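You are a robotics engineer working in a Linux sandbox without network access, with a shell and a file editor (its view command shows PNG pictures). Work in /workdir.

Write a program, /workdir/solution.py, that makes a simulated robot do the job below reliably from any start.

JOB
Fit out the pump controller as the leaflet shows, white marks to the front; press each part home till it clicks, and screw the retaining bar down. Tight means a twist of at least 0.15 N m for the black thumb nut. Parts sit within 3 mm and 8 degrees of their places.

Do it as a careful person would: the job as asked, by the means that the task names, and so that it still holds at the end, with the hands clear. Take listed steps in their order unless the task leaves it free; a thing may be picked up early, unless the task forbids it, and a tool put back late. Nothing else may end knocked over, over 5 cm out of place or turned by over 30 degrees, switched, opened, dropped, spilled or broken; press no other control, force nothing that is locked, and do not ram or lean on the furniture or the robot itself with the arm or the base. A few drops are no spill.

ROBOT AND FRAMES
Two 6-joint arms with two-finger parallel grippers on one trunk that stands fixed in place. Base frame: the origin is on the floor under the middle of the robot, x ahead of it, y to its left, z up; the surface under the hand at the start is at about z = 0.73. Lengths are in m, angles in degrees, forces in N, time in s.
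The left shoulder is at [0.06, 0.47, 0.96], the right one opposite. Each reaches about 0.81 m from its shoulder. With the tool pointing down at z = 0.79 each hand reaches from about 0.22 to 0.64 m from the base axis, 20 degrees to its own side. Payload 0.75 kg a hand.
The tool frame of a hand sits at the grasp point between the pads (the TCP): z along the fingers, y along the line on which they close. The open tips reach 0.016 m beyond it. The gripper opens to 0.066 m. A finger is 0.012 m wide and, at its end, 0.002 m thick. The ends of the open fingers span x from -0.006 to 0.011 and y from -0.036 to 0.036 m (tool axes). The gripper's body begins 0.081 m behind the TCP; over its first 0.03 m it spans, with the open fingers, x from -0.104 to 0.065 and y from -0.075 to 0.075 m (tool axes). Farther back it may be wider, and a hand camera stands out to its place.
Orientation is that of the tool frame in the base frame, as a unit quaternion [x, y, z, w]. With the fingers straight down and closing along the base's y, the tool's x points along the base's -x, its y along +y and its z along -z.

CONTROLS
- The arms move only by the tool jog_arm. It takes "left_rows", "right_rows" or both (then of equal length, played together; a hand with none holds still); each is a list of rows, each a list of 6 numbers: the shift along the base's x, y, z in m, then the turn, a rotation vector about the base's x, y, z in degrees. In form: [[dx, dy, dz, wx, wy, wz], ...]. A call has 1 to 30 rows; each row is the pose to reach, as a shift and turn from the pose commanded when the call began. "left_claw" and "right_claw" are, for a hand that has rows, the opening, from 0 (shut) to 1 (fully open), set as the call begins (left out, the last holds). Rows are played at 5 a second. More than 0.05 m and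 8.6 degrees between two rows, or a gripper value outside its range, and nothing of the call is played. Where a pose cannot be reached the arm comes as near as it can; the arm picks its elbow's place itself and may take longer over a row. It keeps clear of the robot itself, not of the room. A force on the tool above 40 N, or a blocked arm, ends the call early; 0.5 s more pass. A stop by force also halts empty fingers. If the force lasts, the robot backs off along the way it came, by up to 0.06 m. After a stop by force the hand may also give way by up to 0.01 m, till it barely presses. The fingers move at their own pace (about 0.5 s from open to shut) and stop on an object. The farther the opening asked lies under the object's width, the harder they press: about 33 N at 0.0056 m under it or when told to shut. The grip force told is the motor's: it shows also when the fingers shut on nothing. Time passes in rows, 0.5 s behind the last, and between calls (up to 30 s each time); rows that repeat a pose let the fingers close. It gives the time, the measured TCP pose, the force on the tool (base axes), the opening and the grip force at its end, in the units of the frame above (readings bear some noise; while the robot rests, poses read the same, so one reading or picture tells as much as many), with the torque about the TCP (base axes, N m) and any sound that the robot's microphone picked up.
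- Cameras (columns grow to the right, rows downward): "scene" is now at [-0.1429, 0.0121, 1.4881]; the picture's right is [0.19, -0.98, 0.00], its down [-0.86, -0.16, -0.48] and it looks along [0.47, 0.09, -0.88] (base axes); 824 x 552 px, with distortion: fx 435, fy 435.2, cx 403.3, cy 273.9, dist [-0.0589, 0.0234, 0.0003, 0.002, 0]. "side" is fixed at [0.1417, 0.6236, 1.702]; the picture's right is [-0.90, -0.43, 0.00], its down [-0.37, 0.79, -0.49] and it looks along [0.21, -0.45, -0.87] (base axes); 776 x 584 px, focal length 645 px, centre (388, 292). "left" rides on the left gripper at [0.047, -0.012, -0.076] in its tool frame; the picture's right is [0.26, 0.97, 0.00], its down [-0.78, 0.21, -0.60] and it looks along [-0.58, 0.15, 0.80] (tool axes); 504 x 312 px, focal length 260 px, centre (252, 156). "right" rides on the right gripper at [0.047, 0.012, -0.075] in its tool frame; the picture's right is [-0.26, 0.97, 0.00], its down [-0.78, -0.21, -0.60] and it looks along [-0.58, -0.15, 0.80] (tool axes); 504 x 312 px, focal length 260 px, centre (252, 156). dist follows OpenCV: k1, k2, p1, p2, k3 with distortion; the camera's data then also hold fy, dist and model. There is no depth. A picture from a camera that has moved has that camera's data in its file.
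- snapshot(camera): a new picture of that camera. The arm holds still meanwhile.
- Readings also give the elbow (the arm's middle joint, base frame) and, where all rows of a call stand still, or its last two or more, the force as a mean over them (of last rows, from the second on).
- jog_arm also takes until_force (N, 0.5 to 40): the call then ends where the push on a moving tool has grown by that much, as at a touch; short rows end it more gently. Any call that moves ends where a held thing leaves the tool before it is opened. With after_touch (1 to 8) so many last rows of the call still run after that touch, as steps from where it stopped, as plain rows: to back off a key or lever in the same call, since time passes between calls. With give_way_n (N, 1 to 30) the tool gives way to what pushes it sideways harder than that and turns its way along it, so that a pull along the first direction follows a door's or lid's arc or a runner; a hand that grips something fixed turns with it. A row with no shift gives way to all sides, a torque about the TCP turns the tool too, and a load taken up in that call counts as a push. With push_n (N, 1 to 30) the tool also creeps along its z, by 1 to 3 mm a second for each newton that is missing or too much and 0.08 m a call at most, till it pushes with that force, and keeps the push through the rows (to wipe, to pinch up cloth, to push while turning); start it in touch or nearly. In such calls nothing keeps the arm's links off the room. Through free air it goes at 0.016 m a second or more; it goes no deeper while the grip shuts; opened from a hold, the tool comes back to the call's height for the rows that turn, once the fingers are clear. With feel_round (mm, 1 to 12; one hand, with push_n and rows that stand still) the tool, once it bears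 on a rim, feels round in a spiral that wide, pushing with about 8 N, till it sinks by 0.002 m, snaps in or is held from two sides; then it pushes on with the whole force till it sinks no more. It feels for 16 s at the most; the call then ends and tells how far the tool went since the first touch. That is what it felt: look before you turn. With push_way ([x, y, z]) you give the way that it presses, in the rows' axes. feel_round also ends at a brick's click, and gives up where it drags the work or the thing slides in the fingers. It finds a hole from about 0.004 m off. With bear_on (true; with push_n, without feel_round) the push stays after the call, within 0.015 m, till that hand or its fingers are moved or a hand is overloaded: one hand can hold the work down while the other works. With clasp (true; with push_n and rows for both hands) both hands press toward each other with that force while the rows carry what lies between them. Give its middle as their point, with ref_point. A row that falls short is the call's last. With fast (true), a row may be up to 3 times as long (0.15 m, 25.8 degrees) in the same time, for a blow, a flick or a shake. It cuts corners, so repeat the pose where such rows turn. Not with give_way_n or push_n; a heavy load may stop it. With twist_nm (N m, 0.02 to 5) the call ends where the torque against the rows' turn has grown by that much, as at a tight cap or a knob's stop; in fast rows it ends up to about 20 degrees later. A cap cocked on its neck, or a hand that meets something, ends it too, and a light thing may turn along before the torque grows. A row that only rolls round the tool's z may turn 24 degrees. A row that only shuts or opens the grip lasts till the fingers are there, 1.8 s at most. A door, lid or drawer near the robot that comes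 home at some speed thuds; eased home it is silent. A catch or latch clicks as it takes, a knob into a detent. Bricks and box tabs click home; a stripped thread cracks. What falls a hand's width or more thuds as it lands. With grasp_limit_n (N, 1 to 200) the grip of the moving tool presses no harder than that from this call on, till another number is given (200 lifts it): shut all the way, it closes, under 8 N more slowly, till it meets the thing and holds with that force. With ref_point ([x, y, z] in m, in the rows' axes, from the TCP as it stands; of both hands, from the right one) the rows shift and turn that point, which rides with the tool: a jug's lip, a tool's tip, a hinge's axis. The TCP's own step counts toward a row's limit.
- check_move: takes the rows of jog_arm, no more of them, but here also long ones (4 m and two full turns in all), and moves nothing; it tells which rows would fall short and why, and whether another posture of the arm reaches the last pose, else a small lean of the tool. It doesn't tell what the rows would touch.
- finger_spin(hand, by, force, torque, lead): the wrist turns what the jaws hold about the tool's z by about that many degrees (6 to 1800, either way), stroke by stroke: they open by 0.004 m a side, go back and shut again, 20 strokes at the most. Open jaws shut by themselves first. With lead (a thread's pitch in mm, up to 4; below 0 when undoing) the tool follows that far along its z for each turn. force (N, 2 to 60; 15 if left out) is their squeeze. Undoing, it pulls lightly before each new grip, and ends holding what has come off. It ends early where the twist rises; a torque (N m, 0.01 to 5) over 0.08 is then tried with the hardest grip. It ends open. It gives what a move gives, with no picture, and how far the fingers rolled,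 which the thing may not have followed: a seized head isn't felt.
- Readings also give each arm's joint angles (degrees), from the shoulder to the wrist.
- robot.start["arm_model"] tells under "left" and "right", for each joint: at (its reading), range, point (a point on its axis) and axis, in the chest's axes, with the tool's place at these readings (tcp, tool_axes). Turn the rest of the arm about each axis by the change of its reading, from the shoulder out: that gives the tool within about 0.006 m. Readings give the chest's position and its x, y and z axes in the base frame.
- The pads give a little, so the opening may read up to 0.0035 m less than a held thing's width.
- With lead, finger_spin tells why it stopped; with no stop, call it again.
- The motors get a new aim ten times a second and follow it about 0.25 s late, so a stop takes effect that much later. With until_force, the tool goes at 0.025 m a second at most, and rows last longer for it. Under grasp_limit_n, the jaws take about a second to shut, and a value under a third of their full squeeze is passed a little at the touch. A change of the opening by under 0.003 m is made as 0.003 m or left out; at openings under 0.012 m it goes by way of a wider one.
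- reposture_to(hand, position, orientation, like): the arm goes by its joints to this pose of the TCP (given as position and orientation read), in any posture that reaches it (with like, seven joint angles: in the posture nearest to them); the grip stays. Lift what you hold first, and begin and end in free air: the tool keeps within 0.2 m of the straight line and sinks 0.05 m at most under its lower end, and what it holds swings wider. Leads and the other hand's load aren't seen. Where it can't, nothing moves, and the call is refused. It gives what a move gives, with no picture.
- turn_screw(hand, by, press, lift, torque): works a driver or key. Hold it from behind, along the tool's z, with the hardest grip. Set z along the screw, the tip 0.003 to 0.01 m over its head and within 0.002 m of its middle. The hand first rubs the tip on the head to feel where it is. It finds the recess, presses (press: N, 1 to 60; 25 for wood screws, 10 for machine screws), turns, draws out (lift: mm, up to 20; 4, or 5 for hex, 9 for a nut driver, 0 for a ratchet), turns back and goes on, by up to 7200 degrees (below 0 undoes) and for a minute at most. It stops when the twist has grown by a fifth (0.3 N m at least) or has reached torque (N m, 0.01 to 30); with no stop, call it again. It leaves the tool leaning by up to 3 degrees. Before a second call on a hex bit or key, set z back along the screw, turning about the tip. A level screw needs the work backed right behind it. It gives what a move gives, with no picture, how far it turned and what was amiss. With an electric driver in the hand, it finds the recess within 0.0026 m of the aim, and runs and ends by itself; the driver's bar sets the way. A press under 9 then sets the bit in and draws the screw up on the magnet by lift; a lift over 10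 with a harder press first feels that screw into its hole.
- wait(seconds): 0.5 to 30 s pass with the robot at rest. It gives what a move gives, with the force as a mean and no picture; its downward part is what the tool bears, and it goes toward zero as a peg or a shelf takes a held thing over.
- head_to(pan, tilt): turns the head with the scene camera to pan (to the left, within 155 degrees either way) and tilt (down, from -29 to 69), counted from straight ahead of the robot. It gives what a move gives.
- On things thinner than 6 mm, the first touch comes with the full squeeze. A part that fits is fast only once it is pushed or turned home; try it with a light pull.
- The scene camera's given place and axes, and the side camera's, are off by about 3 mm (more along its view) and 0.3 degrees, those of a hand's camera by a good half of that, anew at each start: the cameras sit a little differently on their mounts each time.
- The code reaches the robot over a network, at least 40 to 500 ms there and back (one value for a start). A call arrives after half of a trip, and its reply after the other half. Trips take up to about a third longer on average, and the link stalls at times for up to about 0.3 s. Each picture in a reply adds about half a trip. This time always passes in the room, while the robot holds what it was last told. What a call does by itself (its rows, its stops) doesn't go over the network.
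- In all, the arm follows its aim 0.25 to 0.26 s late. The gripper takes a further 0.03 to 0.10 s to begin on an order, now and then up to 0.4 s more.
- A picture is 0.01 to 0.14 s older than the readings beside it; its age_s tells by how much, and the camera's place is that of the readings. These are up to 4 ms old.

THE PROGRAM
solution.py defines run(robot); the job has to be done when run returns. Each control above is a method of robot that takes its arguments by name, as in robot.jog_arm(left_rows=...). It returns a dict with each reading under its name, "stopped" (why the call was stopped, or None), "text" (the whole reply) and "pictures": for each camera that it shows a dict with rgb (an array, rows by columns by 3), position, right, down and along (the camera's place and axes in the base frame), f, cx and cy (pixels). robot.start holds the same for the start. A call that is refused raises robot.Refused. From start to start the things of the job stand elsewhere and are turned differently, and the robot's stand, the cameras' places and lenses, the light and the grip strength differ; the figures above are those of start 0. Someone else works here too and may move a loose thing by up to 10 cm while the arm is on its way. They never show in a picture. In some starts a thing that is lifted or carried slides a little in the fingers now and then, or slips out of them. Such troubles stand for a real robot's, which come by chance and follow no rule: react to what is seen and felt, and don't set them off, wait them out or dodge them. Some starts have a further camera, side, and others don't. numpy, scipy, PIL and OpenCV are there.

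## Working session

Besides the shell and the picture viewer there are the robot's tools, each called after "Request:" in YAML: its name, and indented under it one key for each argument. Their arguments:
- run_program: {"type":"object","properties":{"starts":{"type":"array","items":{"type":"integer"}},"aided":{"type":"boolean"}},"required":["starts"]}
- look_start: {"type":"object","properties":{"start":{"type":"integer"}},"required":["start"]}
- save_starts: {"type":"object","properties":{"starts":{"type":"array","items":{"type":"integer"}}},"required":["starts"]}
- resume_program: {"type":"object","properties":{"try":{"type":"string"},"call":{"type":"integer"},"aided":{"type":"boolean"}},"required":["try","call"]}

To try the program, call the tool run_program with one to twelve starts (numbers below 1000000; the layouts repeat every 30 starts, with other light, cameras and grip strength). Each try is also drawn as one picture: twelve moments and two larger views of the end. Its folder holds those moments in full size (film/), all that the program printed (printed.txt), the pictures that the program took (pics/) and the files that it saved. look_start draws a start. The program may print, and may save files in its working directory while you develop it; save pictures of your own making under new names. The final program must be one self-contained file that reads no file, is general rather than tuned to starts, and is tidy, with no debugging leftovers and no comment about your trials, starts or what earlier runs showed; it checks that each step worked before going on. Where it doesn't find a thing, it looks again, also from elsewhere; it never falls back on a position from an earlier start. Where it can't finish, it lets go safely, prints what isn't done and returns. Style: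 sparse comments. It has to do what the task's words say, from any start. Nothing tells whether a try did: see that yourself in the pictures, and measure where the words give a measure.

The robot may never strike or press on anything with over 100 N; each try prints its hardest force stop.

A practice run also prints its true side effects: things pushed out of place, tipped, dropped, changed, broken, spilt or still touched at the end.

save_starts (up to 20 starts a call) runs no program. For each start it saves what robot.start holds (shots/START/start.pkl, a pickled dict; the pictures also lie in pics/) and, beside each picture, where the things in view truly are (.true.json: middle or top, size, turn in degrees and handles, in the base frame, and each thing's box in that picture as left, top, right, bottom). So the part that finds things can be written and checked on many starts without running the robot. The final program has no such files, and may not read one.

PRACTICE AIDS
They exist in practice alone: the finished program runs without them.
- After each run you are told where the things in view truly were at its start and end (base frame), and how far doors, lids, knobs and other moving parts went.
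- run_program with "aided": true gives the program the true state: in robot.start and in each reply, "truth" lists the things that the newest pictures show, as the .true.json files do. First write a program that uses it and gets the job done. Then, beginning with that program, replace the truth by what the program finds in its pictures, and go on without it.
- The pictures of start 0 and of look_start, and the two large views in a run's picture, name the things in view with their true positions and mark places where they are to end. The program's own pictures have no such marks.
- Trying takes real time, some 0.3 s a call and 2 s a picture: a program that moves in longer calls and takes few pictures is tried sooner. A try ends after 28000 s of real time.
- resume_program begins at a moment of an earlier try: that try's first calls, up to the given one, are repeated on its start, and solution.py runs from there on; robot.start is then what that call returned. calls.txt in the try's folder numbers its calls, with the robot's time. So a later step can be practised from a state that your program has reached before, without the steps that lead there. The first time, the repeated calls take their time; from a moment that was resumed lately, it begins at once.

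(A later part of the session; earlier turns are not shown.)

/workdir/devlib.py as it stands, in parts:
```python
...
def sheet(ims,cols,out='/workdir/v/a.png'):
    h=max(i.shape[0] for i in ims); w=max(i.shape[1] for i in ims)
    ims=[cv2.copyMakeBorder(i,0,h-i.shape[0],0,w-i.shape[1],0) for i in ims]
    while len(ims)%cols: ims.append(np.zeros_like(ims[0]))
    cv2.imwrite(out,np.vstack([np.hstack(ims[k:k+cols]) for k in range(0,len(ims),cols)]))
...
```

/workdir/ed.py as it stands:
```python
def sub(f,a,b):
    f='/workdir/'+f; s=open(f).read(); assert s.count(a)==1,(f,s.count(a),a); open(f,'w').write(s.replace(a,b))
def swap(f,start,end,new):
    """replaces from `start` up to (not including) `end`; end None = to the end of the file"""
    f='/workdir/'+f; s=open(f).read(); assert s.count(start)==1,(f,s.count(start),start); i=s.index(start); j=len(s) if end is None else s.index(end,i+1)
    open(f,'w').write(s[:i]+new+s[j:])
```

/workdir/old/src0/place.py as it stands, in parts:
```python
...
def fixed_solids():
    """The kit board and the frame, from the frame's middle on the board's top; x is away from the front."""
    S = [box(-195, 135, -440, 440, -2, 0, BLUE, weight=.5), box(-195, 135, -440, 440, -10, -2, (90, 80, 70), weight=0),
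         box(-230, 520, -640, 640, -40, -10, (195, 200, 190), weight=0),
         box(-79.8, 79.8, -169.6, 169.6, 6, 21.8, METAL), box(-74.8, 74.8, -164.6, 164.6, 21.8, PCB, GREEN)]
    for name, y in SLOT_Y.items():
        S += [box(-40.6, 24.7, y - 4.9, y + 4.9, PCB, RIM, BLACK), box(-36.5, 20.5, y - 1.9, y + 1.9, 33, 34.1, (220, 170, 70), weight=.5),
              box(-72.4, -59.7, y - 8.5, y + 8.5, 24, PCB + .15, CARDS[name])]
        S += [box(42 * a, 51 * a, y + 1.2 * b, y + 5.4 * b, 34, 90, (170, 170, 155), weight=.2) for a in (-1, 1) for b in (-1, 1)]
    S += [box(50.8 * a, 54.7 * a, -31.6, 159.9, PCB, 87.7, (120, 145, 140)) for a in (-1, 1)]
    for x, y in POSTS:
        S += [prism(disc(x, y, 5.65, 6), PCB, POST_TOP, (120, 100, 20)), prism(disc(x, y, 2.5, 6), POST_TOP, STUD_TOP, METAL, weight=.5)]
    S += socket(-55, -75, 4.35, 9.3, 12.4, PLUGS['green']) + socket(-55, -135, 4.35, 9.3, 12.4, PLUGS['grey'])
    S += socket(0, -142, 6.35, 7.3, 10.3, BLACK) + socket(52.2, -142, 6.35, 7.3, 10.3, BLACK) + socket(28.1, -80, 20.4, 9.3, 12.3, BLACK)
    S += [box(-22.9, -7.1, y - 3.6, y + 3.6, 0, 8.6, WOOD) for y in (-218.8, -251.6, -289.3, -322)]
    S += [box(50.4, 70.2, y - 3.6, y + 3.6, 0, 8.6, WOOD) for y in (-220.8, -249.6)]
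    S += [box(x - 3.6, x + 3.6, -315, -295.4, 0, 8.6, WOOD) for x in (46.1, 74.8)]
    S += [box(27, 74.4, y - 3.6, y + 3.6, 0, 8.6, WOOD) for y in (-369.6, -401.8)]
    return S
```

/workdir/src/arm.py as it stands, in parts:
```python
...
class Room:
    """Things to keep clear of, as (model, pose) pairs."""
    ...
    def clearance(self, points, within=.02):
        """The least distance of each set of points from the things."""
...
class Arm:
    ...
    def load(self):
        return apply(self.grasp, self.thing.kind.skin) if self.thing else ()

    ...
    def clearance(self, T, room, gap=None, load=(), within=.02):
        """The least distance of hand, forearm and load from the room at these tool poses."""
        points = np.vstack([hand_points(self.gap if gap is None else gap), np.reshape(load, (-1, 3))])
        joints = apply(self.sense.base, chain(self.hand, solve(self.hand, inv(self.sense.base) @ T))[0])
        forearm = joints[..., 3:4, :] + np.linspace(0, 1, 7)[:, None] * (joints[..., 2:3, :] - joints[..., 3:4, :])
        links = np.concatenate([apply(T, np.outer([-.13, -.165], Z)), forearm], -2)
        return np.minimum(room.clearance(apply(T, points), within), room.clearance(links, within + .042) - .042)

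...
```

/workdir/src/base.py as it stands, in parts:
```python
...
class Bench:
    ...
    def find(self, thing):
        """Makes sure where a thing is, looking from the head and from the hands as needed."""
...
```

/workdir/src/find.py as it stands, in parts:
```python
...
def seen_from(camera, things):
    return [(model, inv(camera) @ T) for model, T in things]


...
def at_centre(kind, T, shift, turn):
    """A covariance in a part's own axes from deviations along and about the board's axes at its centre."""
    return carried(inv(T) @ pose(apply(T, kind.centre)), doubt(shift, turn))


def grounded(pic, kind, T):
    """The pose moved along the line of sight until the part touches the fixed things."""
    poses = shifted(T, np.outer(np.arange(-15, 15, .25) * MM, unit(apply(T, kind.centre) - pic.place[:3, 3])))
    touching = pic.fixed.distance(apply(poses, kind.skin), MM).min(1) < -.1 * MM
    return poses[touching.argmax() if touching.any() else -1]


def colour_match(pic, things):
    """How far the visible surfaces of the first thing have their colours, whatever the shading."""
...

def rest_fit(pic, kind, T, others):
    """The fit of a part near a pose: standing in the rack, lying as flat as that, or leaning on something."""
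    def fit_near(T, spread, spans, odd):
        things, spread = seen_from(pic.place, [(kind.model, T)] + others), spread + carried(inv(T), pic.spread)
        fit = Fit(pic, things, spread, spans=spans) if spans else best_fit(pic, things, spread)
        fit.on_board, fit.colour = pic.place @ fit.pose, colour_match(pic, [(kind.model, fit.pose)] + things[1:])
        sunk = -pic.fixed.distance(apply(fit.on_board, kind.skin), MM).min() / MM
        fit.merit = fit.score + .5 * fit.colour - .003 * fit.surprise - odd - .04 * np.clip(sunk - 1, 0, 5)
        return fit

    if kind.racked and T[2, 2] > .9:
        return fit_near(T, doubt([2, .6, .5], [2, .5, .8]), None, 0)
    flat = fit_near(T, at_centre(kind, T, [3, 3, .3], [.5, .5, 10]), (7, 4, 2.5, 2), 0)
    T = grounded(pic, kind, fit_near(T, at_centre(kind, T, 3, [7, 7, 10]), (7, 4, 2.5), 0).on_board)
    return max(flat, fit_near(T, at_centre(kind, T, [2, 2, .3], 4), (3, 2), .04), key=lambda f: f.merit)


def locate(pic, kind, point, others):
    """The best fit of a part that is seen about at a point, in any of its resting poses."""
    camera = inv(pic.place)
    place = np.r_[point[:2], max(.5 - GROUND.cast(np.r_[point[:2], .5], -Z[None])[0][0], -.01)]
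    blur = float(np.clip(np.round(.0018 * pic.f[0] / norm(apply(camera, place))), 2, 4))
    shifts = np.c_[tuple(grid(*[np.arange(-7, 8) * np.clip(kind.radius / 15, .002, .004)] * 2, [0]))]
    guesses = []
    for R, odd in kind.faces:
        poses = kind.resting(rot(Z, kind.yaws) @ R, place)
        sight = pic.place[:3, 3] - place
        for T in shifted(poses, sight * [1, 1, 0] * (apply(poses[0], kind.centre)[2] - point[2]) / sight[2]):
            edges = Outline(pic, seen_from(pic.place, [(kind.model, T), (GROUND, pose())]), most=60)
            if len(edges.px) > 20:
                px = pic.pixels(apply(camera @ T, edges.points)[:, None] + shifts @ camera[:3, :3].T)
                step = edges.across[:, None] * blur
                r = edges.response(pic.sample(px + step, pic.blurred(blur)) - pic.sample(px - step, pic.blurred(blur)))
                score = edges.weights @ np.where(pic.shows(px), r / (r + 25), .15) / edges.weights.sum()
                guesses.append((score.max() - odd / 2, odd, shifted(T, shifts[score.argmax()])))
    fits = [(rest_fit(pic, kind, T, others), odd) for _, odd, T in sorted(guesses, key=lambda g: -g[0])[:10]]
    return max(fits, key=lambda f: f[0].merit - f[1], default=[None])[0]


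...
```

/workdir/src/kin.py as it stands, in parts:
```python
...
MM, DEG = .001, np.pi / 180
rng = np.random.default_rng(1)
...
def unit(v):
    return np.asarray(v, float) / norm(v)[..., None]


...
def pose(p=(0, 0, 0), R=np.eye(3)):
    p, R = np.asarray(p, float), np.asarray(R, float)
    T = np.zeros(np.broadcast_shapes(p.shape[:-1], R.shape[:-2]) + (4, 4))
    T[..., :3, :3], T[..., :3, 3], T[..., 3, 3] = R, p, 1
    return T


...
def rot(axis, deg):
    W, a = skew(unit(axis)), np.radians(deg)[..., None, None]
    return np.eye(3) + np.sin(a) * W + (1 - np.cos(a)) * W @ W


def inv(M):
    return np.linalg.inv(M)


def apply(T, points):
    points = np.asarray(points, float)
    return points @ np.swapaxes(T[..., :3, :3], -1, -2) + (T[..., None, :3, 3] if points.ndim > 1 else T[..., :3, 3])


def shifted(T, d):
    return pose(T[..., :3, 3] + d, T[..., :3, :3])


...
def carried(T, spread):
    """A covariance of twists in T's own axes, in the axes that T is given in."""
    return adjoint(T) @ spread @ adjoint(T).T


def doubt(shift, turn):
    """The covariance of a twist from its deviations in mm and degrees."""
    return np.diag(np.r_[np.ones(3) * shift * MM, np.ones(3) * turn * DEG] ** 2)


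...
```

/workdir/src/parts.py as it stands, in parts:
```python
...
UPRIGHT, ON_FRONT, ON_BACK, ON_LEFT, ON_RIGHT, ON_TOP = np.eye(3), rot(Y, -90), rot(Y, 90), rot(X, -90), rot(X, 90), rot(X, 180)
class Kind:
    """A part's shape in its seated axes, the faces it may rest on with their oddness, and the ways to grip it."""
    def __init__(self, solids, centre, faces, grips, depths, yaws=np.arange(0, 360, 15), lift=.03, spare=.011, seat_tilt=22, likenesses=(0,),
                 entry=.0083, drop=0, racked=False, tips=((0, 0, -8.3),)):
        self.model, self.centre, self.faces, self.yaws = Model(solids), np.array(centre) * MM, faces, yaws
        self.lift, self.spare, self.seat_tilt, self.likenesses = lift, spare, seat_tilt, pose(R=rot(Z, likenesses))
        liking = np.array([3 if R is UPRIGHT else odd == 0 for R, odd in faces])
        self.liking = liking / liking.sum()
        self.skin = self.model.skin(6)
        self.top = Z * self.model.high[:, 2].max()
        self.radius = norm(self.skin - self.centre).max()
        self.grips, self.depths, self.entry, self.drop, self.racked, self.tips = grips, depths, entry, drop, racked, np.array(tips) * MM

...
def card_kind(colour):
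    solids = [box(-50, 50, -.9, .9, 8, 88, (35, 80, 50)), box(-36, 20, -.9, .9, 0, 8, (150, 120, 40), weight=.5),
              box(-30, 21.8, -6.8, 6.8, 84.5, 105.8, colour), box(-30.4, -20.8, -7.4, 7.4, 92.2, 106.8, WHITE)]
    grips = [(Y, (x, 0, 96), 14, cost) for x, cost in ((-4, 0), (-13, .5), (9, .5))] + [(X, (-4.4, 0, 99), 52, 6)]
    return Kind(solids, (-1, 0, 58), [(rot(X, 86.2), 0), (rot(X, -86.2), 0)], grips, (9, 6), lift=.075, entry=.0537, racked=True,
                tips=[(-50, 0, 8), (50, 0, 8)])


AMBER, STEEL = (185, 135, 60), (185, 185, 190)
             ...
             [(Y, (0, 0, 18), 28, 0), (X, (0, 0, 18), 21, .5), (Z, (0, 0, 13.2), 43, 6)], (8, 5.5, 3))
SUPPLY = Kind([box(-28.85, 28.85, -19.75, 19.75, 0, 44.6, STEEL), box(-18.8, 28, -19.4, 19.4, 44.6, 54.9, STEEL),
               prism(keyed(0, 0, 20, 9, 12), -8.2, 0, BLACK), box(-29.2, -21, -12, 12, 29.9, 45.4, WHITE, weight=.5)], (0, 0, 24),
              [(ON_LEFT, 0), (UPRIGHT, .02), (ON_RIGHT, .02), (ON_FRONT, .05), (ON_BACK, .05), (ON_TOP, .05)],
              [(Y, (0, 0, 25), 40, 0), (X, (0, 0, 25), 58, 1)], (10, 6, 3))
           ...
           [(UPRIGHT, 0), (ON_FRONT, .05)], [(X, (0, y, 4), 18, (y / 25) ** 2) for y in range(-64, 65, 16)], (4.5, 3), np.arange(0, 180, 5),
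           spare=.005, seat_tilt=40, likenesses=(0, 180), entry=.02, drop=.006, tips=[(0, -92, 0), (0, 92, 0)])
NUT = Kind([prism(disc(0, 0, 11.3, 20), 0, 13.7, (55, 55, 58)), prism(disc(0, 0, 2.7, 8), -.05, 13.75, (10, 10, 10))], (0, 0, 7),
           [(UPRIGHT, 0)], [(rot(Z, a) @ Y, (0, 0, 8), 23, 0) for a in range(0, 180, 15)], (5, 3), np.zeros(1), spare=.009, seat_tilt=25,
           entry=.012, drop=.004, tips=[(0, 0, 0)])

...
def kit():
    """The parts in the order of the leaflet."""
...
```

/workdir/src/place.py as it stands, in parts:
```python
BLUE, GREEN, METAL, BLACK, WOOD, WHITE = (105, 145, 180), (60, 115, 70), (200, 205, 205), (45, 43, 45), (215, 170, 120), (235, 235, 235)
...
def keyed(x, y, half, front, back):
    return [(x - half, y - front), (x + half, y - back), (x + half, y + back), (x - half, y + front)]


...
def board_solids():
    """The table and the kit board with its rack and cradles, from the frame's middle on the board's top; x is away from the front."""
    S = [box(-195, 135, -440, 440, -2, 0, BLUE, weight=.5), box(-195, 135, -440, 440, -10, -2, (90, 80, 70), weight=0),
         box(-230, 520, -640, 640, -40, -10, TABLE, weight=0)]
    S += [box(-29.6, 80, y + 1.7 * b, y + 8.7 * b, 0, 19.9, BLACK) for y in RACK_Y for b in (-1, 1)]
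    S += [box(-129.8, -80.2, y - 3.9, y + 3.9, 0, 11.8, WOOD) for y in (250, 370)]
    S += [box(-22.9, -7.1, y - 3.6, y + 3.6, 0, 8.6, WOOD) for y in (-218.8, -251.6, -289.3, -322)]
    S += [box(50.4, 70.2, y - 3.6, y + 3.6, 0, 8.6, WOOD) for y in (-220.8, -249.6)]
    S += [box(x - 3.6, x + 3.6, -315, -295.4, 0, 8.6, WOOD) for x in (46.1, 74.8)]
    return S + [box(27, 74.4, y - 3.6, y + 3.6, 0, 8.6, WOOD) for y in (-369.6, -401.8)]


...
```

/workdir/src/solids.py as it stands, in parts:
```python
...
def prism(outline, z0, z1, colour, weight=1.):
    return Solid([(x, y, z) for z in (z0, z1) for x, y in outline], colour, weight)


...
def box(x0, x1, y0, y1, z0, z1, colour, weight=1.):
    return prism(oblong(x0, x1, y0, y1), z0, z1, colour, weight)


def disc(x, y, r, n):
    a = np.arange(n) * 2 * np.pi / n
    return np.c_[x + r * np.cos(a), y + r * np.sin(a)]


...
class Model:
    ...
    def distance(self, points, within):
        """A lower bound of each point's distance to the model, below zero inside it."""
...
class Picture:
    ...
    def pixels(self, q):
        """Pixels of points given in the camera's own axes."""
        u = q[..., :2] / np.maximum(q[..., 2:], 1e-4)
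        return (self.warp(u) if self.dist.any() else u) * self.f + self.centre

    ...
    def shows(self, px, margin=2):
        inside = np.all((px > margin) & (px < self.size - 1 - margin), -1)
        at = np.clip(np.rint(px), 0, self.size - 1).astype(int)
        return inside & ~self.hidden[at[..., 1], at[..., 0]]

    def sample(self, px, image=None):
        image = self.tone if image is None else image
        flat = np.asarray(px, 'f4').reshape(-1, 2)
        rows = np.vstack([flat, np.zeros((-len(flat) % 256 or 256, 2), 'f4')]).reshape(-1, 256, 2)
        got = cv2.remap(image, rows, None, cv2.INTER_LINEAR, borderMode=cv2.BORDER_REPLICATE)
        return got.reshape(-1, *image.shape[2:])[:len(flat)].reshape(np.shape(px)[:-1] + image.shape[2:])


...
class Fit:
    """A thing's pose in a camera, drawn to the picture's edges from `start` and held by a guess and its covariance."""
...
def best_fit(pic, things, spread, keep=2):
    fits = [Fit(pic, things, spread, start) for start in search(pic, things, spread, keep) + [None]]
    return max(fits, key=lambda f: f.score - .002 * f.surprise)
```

View /workdir/v/a.png

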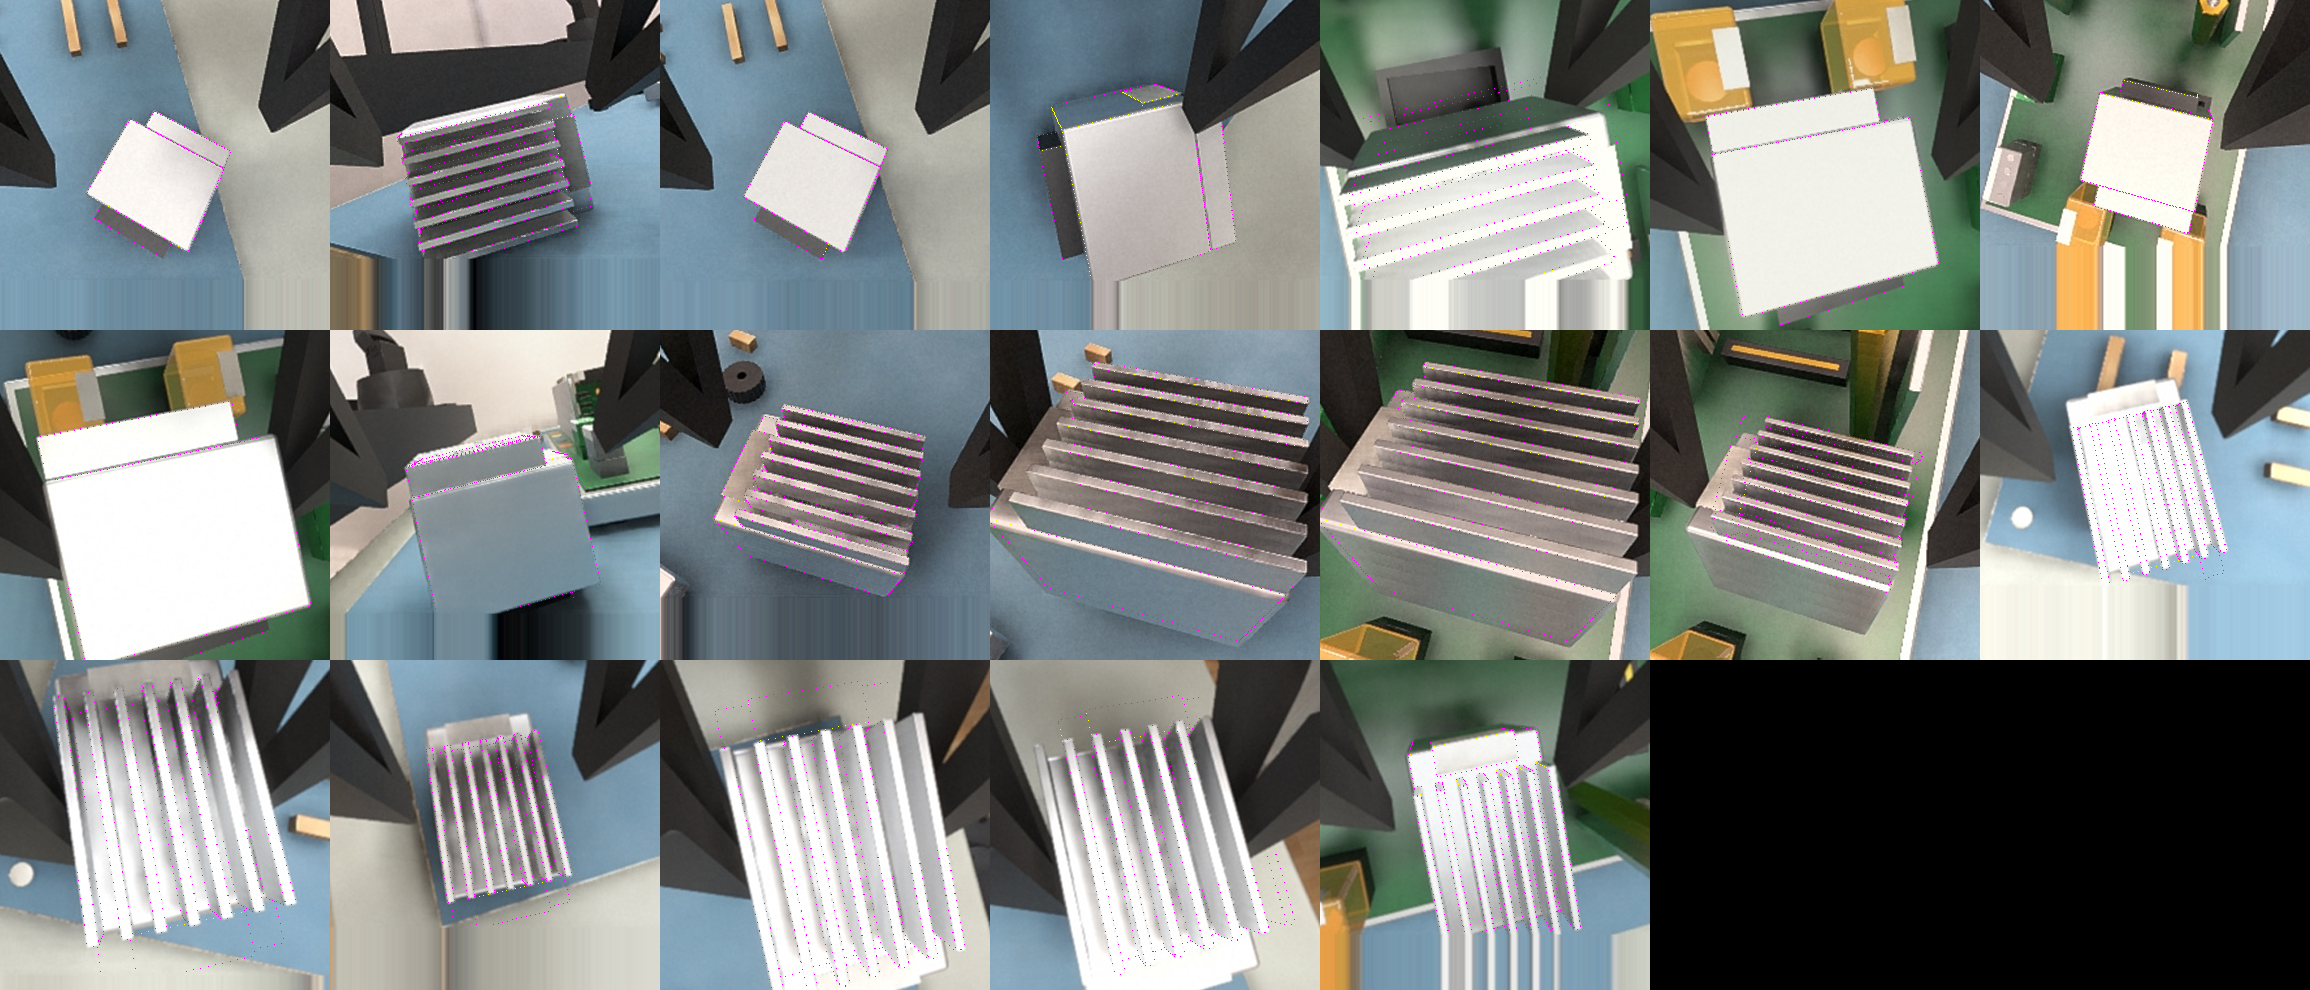

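```bash
cd /workdir && cat > t1.py <<'E'
from pv import *
def ortho(p,x0,x1,y0,y1,s=.25):
    x,y=np.meshgrid(np.arange(x1,x0,-s),np.arange(y1,y0,-s),indexing='ij')
    return p.sample(p.pixels(apply(inv(p.place),np.stack([x,y,x*0],-1)*MM)),p.rgb)
R=load('031_start1'); p=getpic(R['pics'][25]); im=ortho(p,-200,-160,300,445).astype(float)
m=(im[...,0]>200)&(im[...,2]>200)&(im[...,0]>im[...,1]-3); m[:,:30]=0
print('label x',-160-.25*np.flatnonzero(m.mean(1)>.15)[[0,-1]],'y',445-.25*np.flatnonzero(m.mean(0)>.02)[[0,-1]])
ims=[im.astype('u1')]
R=load('031_start3'); p=getpic(R['pics'][84]); im=ortho(p,100,140,-445,-300); ims.append(im)
m=(im.min(-1)>225)[:, 400:550][30:]; ij=np.argwhere(m); print('pin',140-.25*(ij[:,0].mean()+30),-300-.25*(ij[:,1].mean()+400),np.sqrt(len(ij)/np.pi)*.25)
p=getpic(R['pics'][0]); ims.append(ortho(p,-210,150,-460,460,1.59))
sheet([i[...,::-1] for i in ims],1)
E
python t1.py
```

```text
label x [-178.5 -190. ] y [415.25 300.25]
pin 118.83093368237347 -422.8878708551483 4.774824143140144
```

View /workdir/v/a.png

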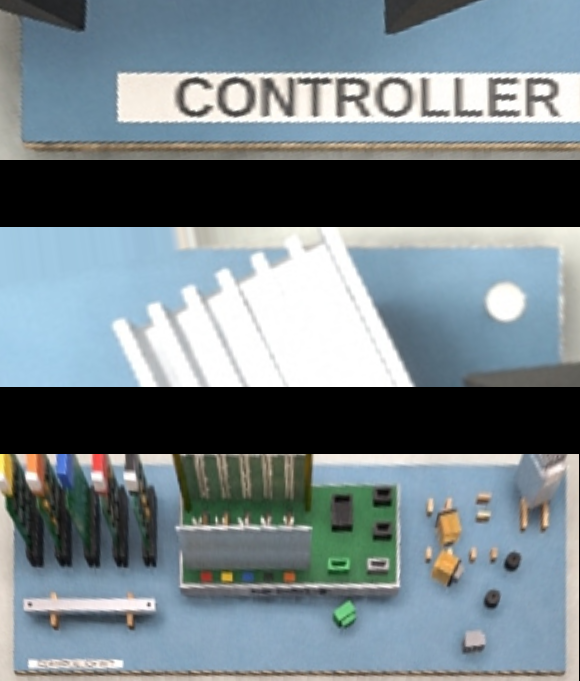

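```bash
cd /workdir && python - <<'E'
from ed import *
sub('src/place.py',"""    return S + [box(27, 74.4, y - 3.6, y + 3.6, 0, 8.6, WOOD) for y in (-369.6, -401.8)]""",
"""    S += [box(27, 74.4, y - 3.6, y + 3.6, 0, 8.6, WOOD) for y in (-369.6, -401.8)]
    return S + [box(-190.2, -178.2, 265.5, 415.5, -.5, .1, (205, 205, 200), weight=.3), prism(disc(120, -425, 4.7, 8), 0, 2, METAL, weight=0)]""")
swap('src/parts.py','SUPPLY = Kind(','              [(ON_LEFT, 0), (UPRIGHT',"""FINS = [box(-19.1, 28.2, y - 1, y + 1, *z, colour, weight) for y in np.linspace(-18.25, 18.25, 7)
        for z, colour, weight in (((44.5, 54.75), (140, 140, 145), .08), ((54.75, 54.85), (210, 210, 212), .25))]
SUPPLY = Kind([box(-28.75, 28.75, -19.5, 19.5, 0, 44.5, STEEL), prism(keyed(0, 0, 20, 9, 12), -8.2, 0, BLACK),
               box(-29.5, -20.9, -12.2, 12.2, 29.9, 45.2, WHITE, weight=.7)] + FINS, (0, 0, 24),
""")
sub('src/parts.py',"entry=.0083, drop=0, racked=False, tips=((0, 0, -8.3),)):","entry=.0083, drop=0, racked=False, tips=((0, 0, -8.3),), flips=(X, Y, Z)):")
sub('src/parts.py',"""        self.grips, self.depths,""","""        self.flips = [pose(self.centre + .002 * Z, rot(axis, 180)) @ pose(-self.centre - .002 * Z) for axis in flips]
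        self.grips, self.depths,""")
sub('src/parts.py',"tips=[(-50, 0, 8), (50, 0, 8)])","tips=[(-50, 0, 8), (50, 0, 8)], flips=[Z])")
sub('src/parts.py',"tips=[(0, -92, 0), (0, 92, 0)])","tips=[(0, -92, 0), (0, 92, 0)], flips=())")
sub('src/parts.py',"tips=[(0, 0, 0)])","tips=[(0, 0, 0)], flips=())")
swap('src/find.py','def rest_fit','def locate','''def part_fit(pic, kind, T, others, spread, spans=None, odd=0):
    """The fit of a part near a pose on the board, with a merit from its edges and its colours."""
    things = seen_from(pic.place, [(kind.model, T)] + others)
    fit = Fit(pic, things, spread, spans=spans) if spans else best_fit(pic, things, spread)
    fit.on_board, fit.colour = pic.place @ fit.pose, colour_match(pic, [(kind.model, fit.pose)] + things[1:])
    sunk = -pic.fixed.distance(apply(fit.on_board, kind.skin), MM).min() / MM
    fit.merit = fit.score + .5 * fit.colour - .003 * fit.surprise - odd - .04 * np.clip(sunk - 1, 0, 5)
    return fit


def rest_fit(pic, kind, T, others, lean_odd=.04):
    """The fit of a part near a pose: standing in the rack, lying as flat as that, or leaning on something."""
    def fit_near(T, spread, *options):
        return part_fit(pic, kind, T, others, spread + carried(inv(T), pic.spread), *options)

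    if kind.racked and T[2, 2] > .9:
        return fit_near(T, doubt([2, .6, .5], [2, .5, .8]))
    flat = fit_near(T, at_centre(kind, T, [3, 3, .3], [.5, .5, 10]), (7, 4, 2.5, 2))
    T = grounded(pic, kind, fit_near(T, at_centre(kind, T, 3, [7, 7, 10]), (7, 4, 2.5)).on_board)
    return max(flat, fit_near(T, at_centre(kind, T, [2, 2, .3], 4), (3, 2), lean_odd), key=lambda f: f.merit)


def flipped_fits(pic, kind, T, others):
    """The fits of a part that lies as T does, but the other way round."""
    return [part_fit(pic, kind, S, others, at_centre(kind, S, [2.5, 2.5, .5], [1, 1, 3]) + carried(inv(S), pic.spread))
            for S in (T @ flip for flip in kind.flips)
            for S in [shifted(S, Z * (apply(T, kind.model.corners)[:, 2].min() - apply(S, kind.model.corners)[:, 2].min()))]]


''')
E
cat > treg.py <<'E'
# flipped-twin margins on recorded pictures
from pv import *
K=kit(); seen=0
for run in sys.argv[2:]:
    R=load(run); out=[]; last=None
    for k,d in enumerate(R['pics']):
        if not d['show'] or d['mount'] is None: continue
        i,T=d['show'][-1]; kind=K[i].kind
        mode='conf' if d['tag'].endswith('conf') else 'study' if 'study' in d['tag'] else ''
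        first=last!=(i,mode); last=(i,mode)
        if not kind.flips or mode!=sys.argv[1] or (mode=='study' and not first): continue
        p=getpic(d); others=[(p.fixed,pose())]+[(K[j].kind.model,S) for j,S in enumerate(d['poses']) if S is not None and j!=i]
        el=np.degrees(np.arcsin(-unit(apply(T,kind.centre)-p.place[:3,3])[2]))
        if mode=='conf':
            f=part_fit(p,kind,T,others,at_centre(kind,T,[1.5,1.5,.3],[.5,.5,3])+carried(inv(T),p.spread)); g=flipped_fits(p,kind,f.on_board,others)
        else:
            sp=lambda S:at_centre(kind,S,2.5,3)
            f=part_fit(p,kind,T,others,sp(T)); g=[part_fit(p,kind,f.on_board@F,others,sp(f.on_board@F)) for F in kind.flips]
        m=[x.merit for x in g]; out.append('p%d:%d e%.0f %.2f %+.2f%s'%(k,i,el,f.merit,f.merit-max(m),'XYZ'[np.argmax(m)]))
    print(run,' | '.join(out))
E
(python treg.py conf 031_start0 031_start9 031_start1 > /tmp/a.txt & python treg.py conf 031_start14 031_start3 > /tmp/b.txt; wait); cat /tmp/a.txt /tmp/b.txt | cut -c1-1100
```

```text
031_start0 p3:0 e79 0.88 +0.14Z | p4:1 e79 1.09 +0.13X | p5:3 e79 1.00 +0.09Z | p6:4 e84 1.04 +0.01Z | p9:0 e75 0.89 +0.08X | p12:0 e16 0.85 +0.31Z | p13:0 e77 1.12 +0.49X | p22:1 e66 1.07 +0.23Z | p25:1 e25 0.97 +0.29Z | p26:1 e71 1.03 +0.23Z | p35:2 e67 0.90 +0.04Z | p38:2 e22 0.96 +0.15Z | p39:2 e74 0.97 +0.22Z | p48:3 e73 1.08 +0.13Z | p51:3 e71 1.07 +0.13Z | p52:3 e26 0.75 +0.06Z | p55:3 e62 1.05 +0.22Z | p56:3 e71 1.00 +0.23Z | p62:4 e11 0.64 -0.02Y | p64:4 e83 1.08 +0.03Z | p65:4 e10 0.60 -0.00X | p66:4 e62 0.89 +0.10Z | p67:4 e9 0.65 +0.00Z | p68:4 e62 0.86 +0.11Z | p69:4 e11 0.64 +0.05Y
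031_start9 p3:0 e82 0.89 +0.17X | p4:1 e84 1.28 +0.23Z | p5:2 e83 1.00 +0.12Z | p6:3 e84 1.01 +0.14Z | p7:4 e81 0.86 +0.06Z | p10:0 e69 1.07 +0.39Z | p13:0 e67 1.07 +0.36Z | p14:0 e19 0.88 +0.07X | p23:1 e72 1.18 +0.17Z | p26:1 e73 1.13 +0.15Z | p27:1 e14 0.81 +0.03Y | p28:1 e62 0.76 -0.31Y | p32:1 e22 0.75 +0.18Z | p33:1 e27 0.80 +0.27Z | p36:1 e62 1.08 +0.12Z | p37:1 e12 0.87 +0.06X | p45:1 e82 0.93 +0.03Z | p46:1 e34 0.63 +0.13Z | p47:1 e75 1.02 +0.03Z
031_start1 p3:0 e79 0.93 +0.11X | p4:1 e80 0.81 -0.03Z | p7:2 e80 1.09 +0.15Z | p8:3 e81 1.05 +0.10Z | p9:4 e84 1.14 +0.03Z | p12:0 e30 0.80 +0.02X | p15:0 e57 1.09 +0.38X | p16:0 e75 1.14 +0.47X | p25:1 e74 0.93 +0.02Z
031_start14 p3:0 e84 1.03 +0.29X | p6:1 e79 1.16 +0.21Z | p7:2 e80 0.94 +0.09Z | p8:3 e84 0.82 -0.00Z | p9:4 e83 1.13 +0.03Z | p11:0 e71 0.63 +0.03Z | p14:0 e12 0.90 +0.32X | p15:0 e74 1.08 +0.33Z | p22:1 e73 1.01 +0.12Z | p26:1 e12 0.98 +0.35Z | p27:1 e73 1.20 +0.20Z | p28:1 e73 1.21 +0.25Z | p36:2 e73 0.69 +0.01Z | p39:2 e15 0.81 +0.08Z | p40:2 e67 0.97 +0.11Z | p47:3 e72 0.85 +0.08Z | p48:3 e67 0.85 +0.06Z | p49:3 e75 0.78 +0.05Z | p52:3 e14 0.94 +0.14Z | p53:3 e72 0.97 +0.19Z | p62:4 e59 0.93 +0.14Z | p65:4 e59 0.96 +0.10Z | p66:4 e19 0.87 +0.11Z | p73:4 e75 0.42 -0.02Z | p74:4 e82 0.36 -0.14X | p75:4 e79 0.82 +0.00Z | p76:4 e76 0.99 +0.06Z | p79:4 e18 0.76 +0.07Z | p80:4 e71 1.12 +0.20Z | p89:4 e82 0.71 +0.03Z | p90:4 e66 0.56 -0.05Y | p94:4 e79 0.55 -0.03Z | p95:4 e65 0.69 +0.01Z | p96:4 e76 0.62 -0.03Z
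031_start3 p3:0 e85 1.05 +0.33Z | p4:1 e78 1.11 +0.20Z | p5:2 e73 0.92 +0.14Z | p6:3 e82 1.02 +0.11Z | p7:4 e70 1.02 +0.03Z | p9:0 e69 1.02 +0.31Z | p12:0 e67 1.00 +0.35Z | p13:0 e58 0.92 +0.25X | p16:0 e32 0.93 +0.44Z | p17:0 e51 1.04 +0.50Z | p26:1 e68 0.97 +0.12Z | p29:1 e23 0.93 +0.29Z | p30:1 e75 0.90 +0.11X | p46:2 e72 0.82 +0.06Z | p50:2 e25 0.89 +0.12Z | p51:2 e78 0.76 +0.05Z | p66:3 e75 0.79 +0.07Z | p69:3 e75 0.97 +0.10Z | p70:3 e58 0.83 +0.09Z | p73:3 e33 0.89 +0.14Z | p74:3 e83 0.79 +0.19Z | p84:4 e84 0.73 -0.10Z | p88:4 e86 0.94 -0.22Z | p89:4 e68 0.84 -0.09Z | p103:4 e77 0.91 -0.17Z | p104:4 e69 0.86 -0.09Z | p119:4 e66 0.50 +0.05Z | p120:4 e64 0.81 +0.11Z | p121:4 e24 0.84 +0.06Z | p125:4 e69 1.07 +0.13Z | p126:4 e69 0.91 +0.10Z | p137:5 e86 0.66 +0.22X | p138:5 e84 0.73 +0.22X | p148:6 e86 0.69 +0.07X | p149:6 e81 0.70 +0.21X | p166:7 e87 0.56 +0.38X | p173:7 e59 0.20 -0.10X | p177:7 e71 0.48 -0.04X | p184:7 e86 0.16 -0.02X | p205:7 e72 0.43 +0.00X | p212:7 e86 0.13 -0.04X | p230:7 e69 0.16 -0.04X | p234:7 e71 0.41 -0.09X | p241:7 e86 0.15 -0.02X
```

```bash
cd /workdir && (python treg.py study 031_start0 031_start9 031_start1 026_start4 > /tmp/a.txt & python treg.py study 031_start14 031_start3 > /tmp/b.txt; wait); cat /tmp/a.txt /tmp/b.txt | sed 's/ e-\?[0-9]*//g' | cut -c1-900; python pv.py 4 -1 0 031_start3 166 148 031_start14 11 36
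```

```text
031_start0 p10:0 0.94 +0.26X | p14:0 0.78 +0.08X | p23:1 1.02 +0.18Z | p27:1 0.88 +0.09X | p36:2 0.95 +0.09Z | p40:2 1.02 +0.26Z | p49:3 1.01 +0.06Z | p53:3 0.75 +0.08Z | p57:3 1.02 +0.25Z
031_start9 p11:0 1.12 +0.48Z | p15:0 0.77 +0.02Y | p24:1 1.04 +0.27Z | p29:1 0.81 -0.24Y | p34:1 0.70 +0.13X | p38:1 0.74 -0.12Y
031_start1 p13:0 0.79 +0.04X | p17:0 1.13 +0.30X
026_start4 p0:7 0.77 +0.31X | p8:8 1.06 +0.39X | p19:9 0.92 +0.36X
031_start14 p12:0 0.63 +0.10Z | p16:0 1.20 +0.44X | p23:1 1.04 +0.21Z | p29:1 1.09 +0.12Y | p37:2 0.70 +0.04Z | p41:2 0.97 +0.09Z | p50:3 0.89 +0.11Z | p54:3 0.95 +0.20Z | p63:4 1.06 +0.16Z | p67:4 0.72 +0.05Z | p77:4 0.83 +0.02Z | p81:4 0.81 +0.03Z
031_start3 p10:0 0.90 +0.19Z | p14:0 0.91 +0.24Z | p18:0 1.16 +0.46Z | p27:1 0.96 +0.10Z | p31:1 0.79 +0.07X | p47:2 0.91 +0.11Z | p52:2 0.89 +0.31Z | p67:3 0.87 +0.02Z | p71:3 0.93 +0.15Z | p75:3 0.90 +0.24Z | p85:4 0.85 -0.20Z | p90:4 0.79 -0.22Z | p105:4 0.83 -0.19Z | p122:4 0.86 +0.08Z | p127:4 1.03 +0.18Z | p139:5 0.76 +0.26X | p150:6 0.64 +0.04X
```

View /workdir/v/a.png

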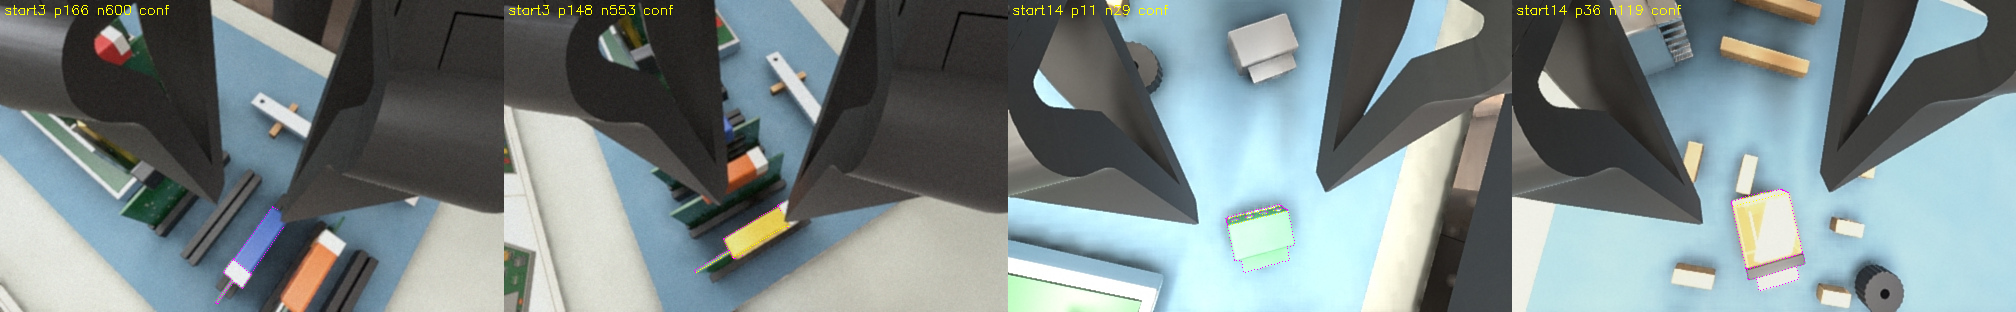

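```bash
cd /workdir && cat > t2.py <<'E'
from pv import *
K=kit(); res={}
for run in sys.argv[1:]:
    R=load(run)
    for k,d in enumerate(R['pics']):
        if not d['show'] or d['mount'] is None or not d['tag'].endswith('conf'): continue
        i,T=d['show'][-1]; kind=K[i].kind
        if apply(T,kind.centre)[2]>.035 and not kind.racked: continue
        p=getpic(d); others=[(p.fixed,pose())]+[(K[j].kind.model,S) for j,S in enumerate(d['poses']) if S is not None and j!=i]
        room=Room(others+[(kind.model,T)]); n=0
        for _ in range(60):
            S=shifted(T,rng.normal(size=3)*[.04,.04,0]); q=apply(inv(p.place)@S,kind.skin)
            if kind.racked: S=K[i].stands[rng.integers(10)]; q=apply(inv(p.place)@S,kind.skin)
            if p.shows(p.pixels(q)).mean()>.8 and room.clearance(apply(S,kind.skin)[None]+[0,0,.003])[0]>0:
                f=part_fit(p,kind,S,others,at_centre(kind,S,[1.5,1.5,.3],[.5,.5,3])+carried(inv(S),p.spread)); res.setdefault(K[i].look,[]).append((f.merit,f.score)); n+=1
                if n>1: break
for k,v in res.items(): print(k,len(v),np.percentile(v,[50,90,100],axis=0).T.round(2).tolist())
E
(python t2.py 031_start0 031_start9 031_start1 026_start4 > /tmp/a.txt & python t2.py 031_start14 031_start3 > /tmp/b.txt; wait); cat /tmp/a.txt /tmp/b.txt
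```

```text
green 24 [[0.14, 0.23, 0.32], [0.03, 0.08, 0.13]]
grey 31 [[0.3, 0.4, 0.5], [0.07, 0.1, 0.15]]
amber 26 [[0.07, 0.14, 0.21], [0.02, 0.09, 0.14]]
steel 18 [[0.45, 0.59, 0.73], [0.1, 0.33, 0.46]]
black 12 [[0.0, 0.03, 0.07], [0.0, 0.01, 0.07]]
card 6 [[0.29, 0.33, 0.36], [0.2, 0.33, 0.35]]
green 20 [[0.17, 0.25, 0.28], [0.02, 0.1, 0.17]]
grey 18 [[0.26, 0.41, 0.55], [0.04, 0.09, 0.12]]
amber 39 [[0.09, 0.26, 0.45], [0.03, 0.15, 0.31]]
steel 35 [[0.35, 0.48, 0.56], [0.05, 0.15, 0.2]]
black 4 [[0.03, 0.08, 0.1], [0.02, 0.06, 0.06]]
card 6 [[0.2, 0.21, 0.21], [0.1, 0.16, 0.17]]
```

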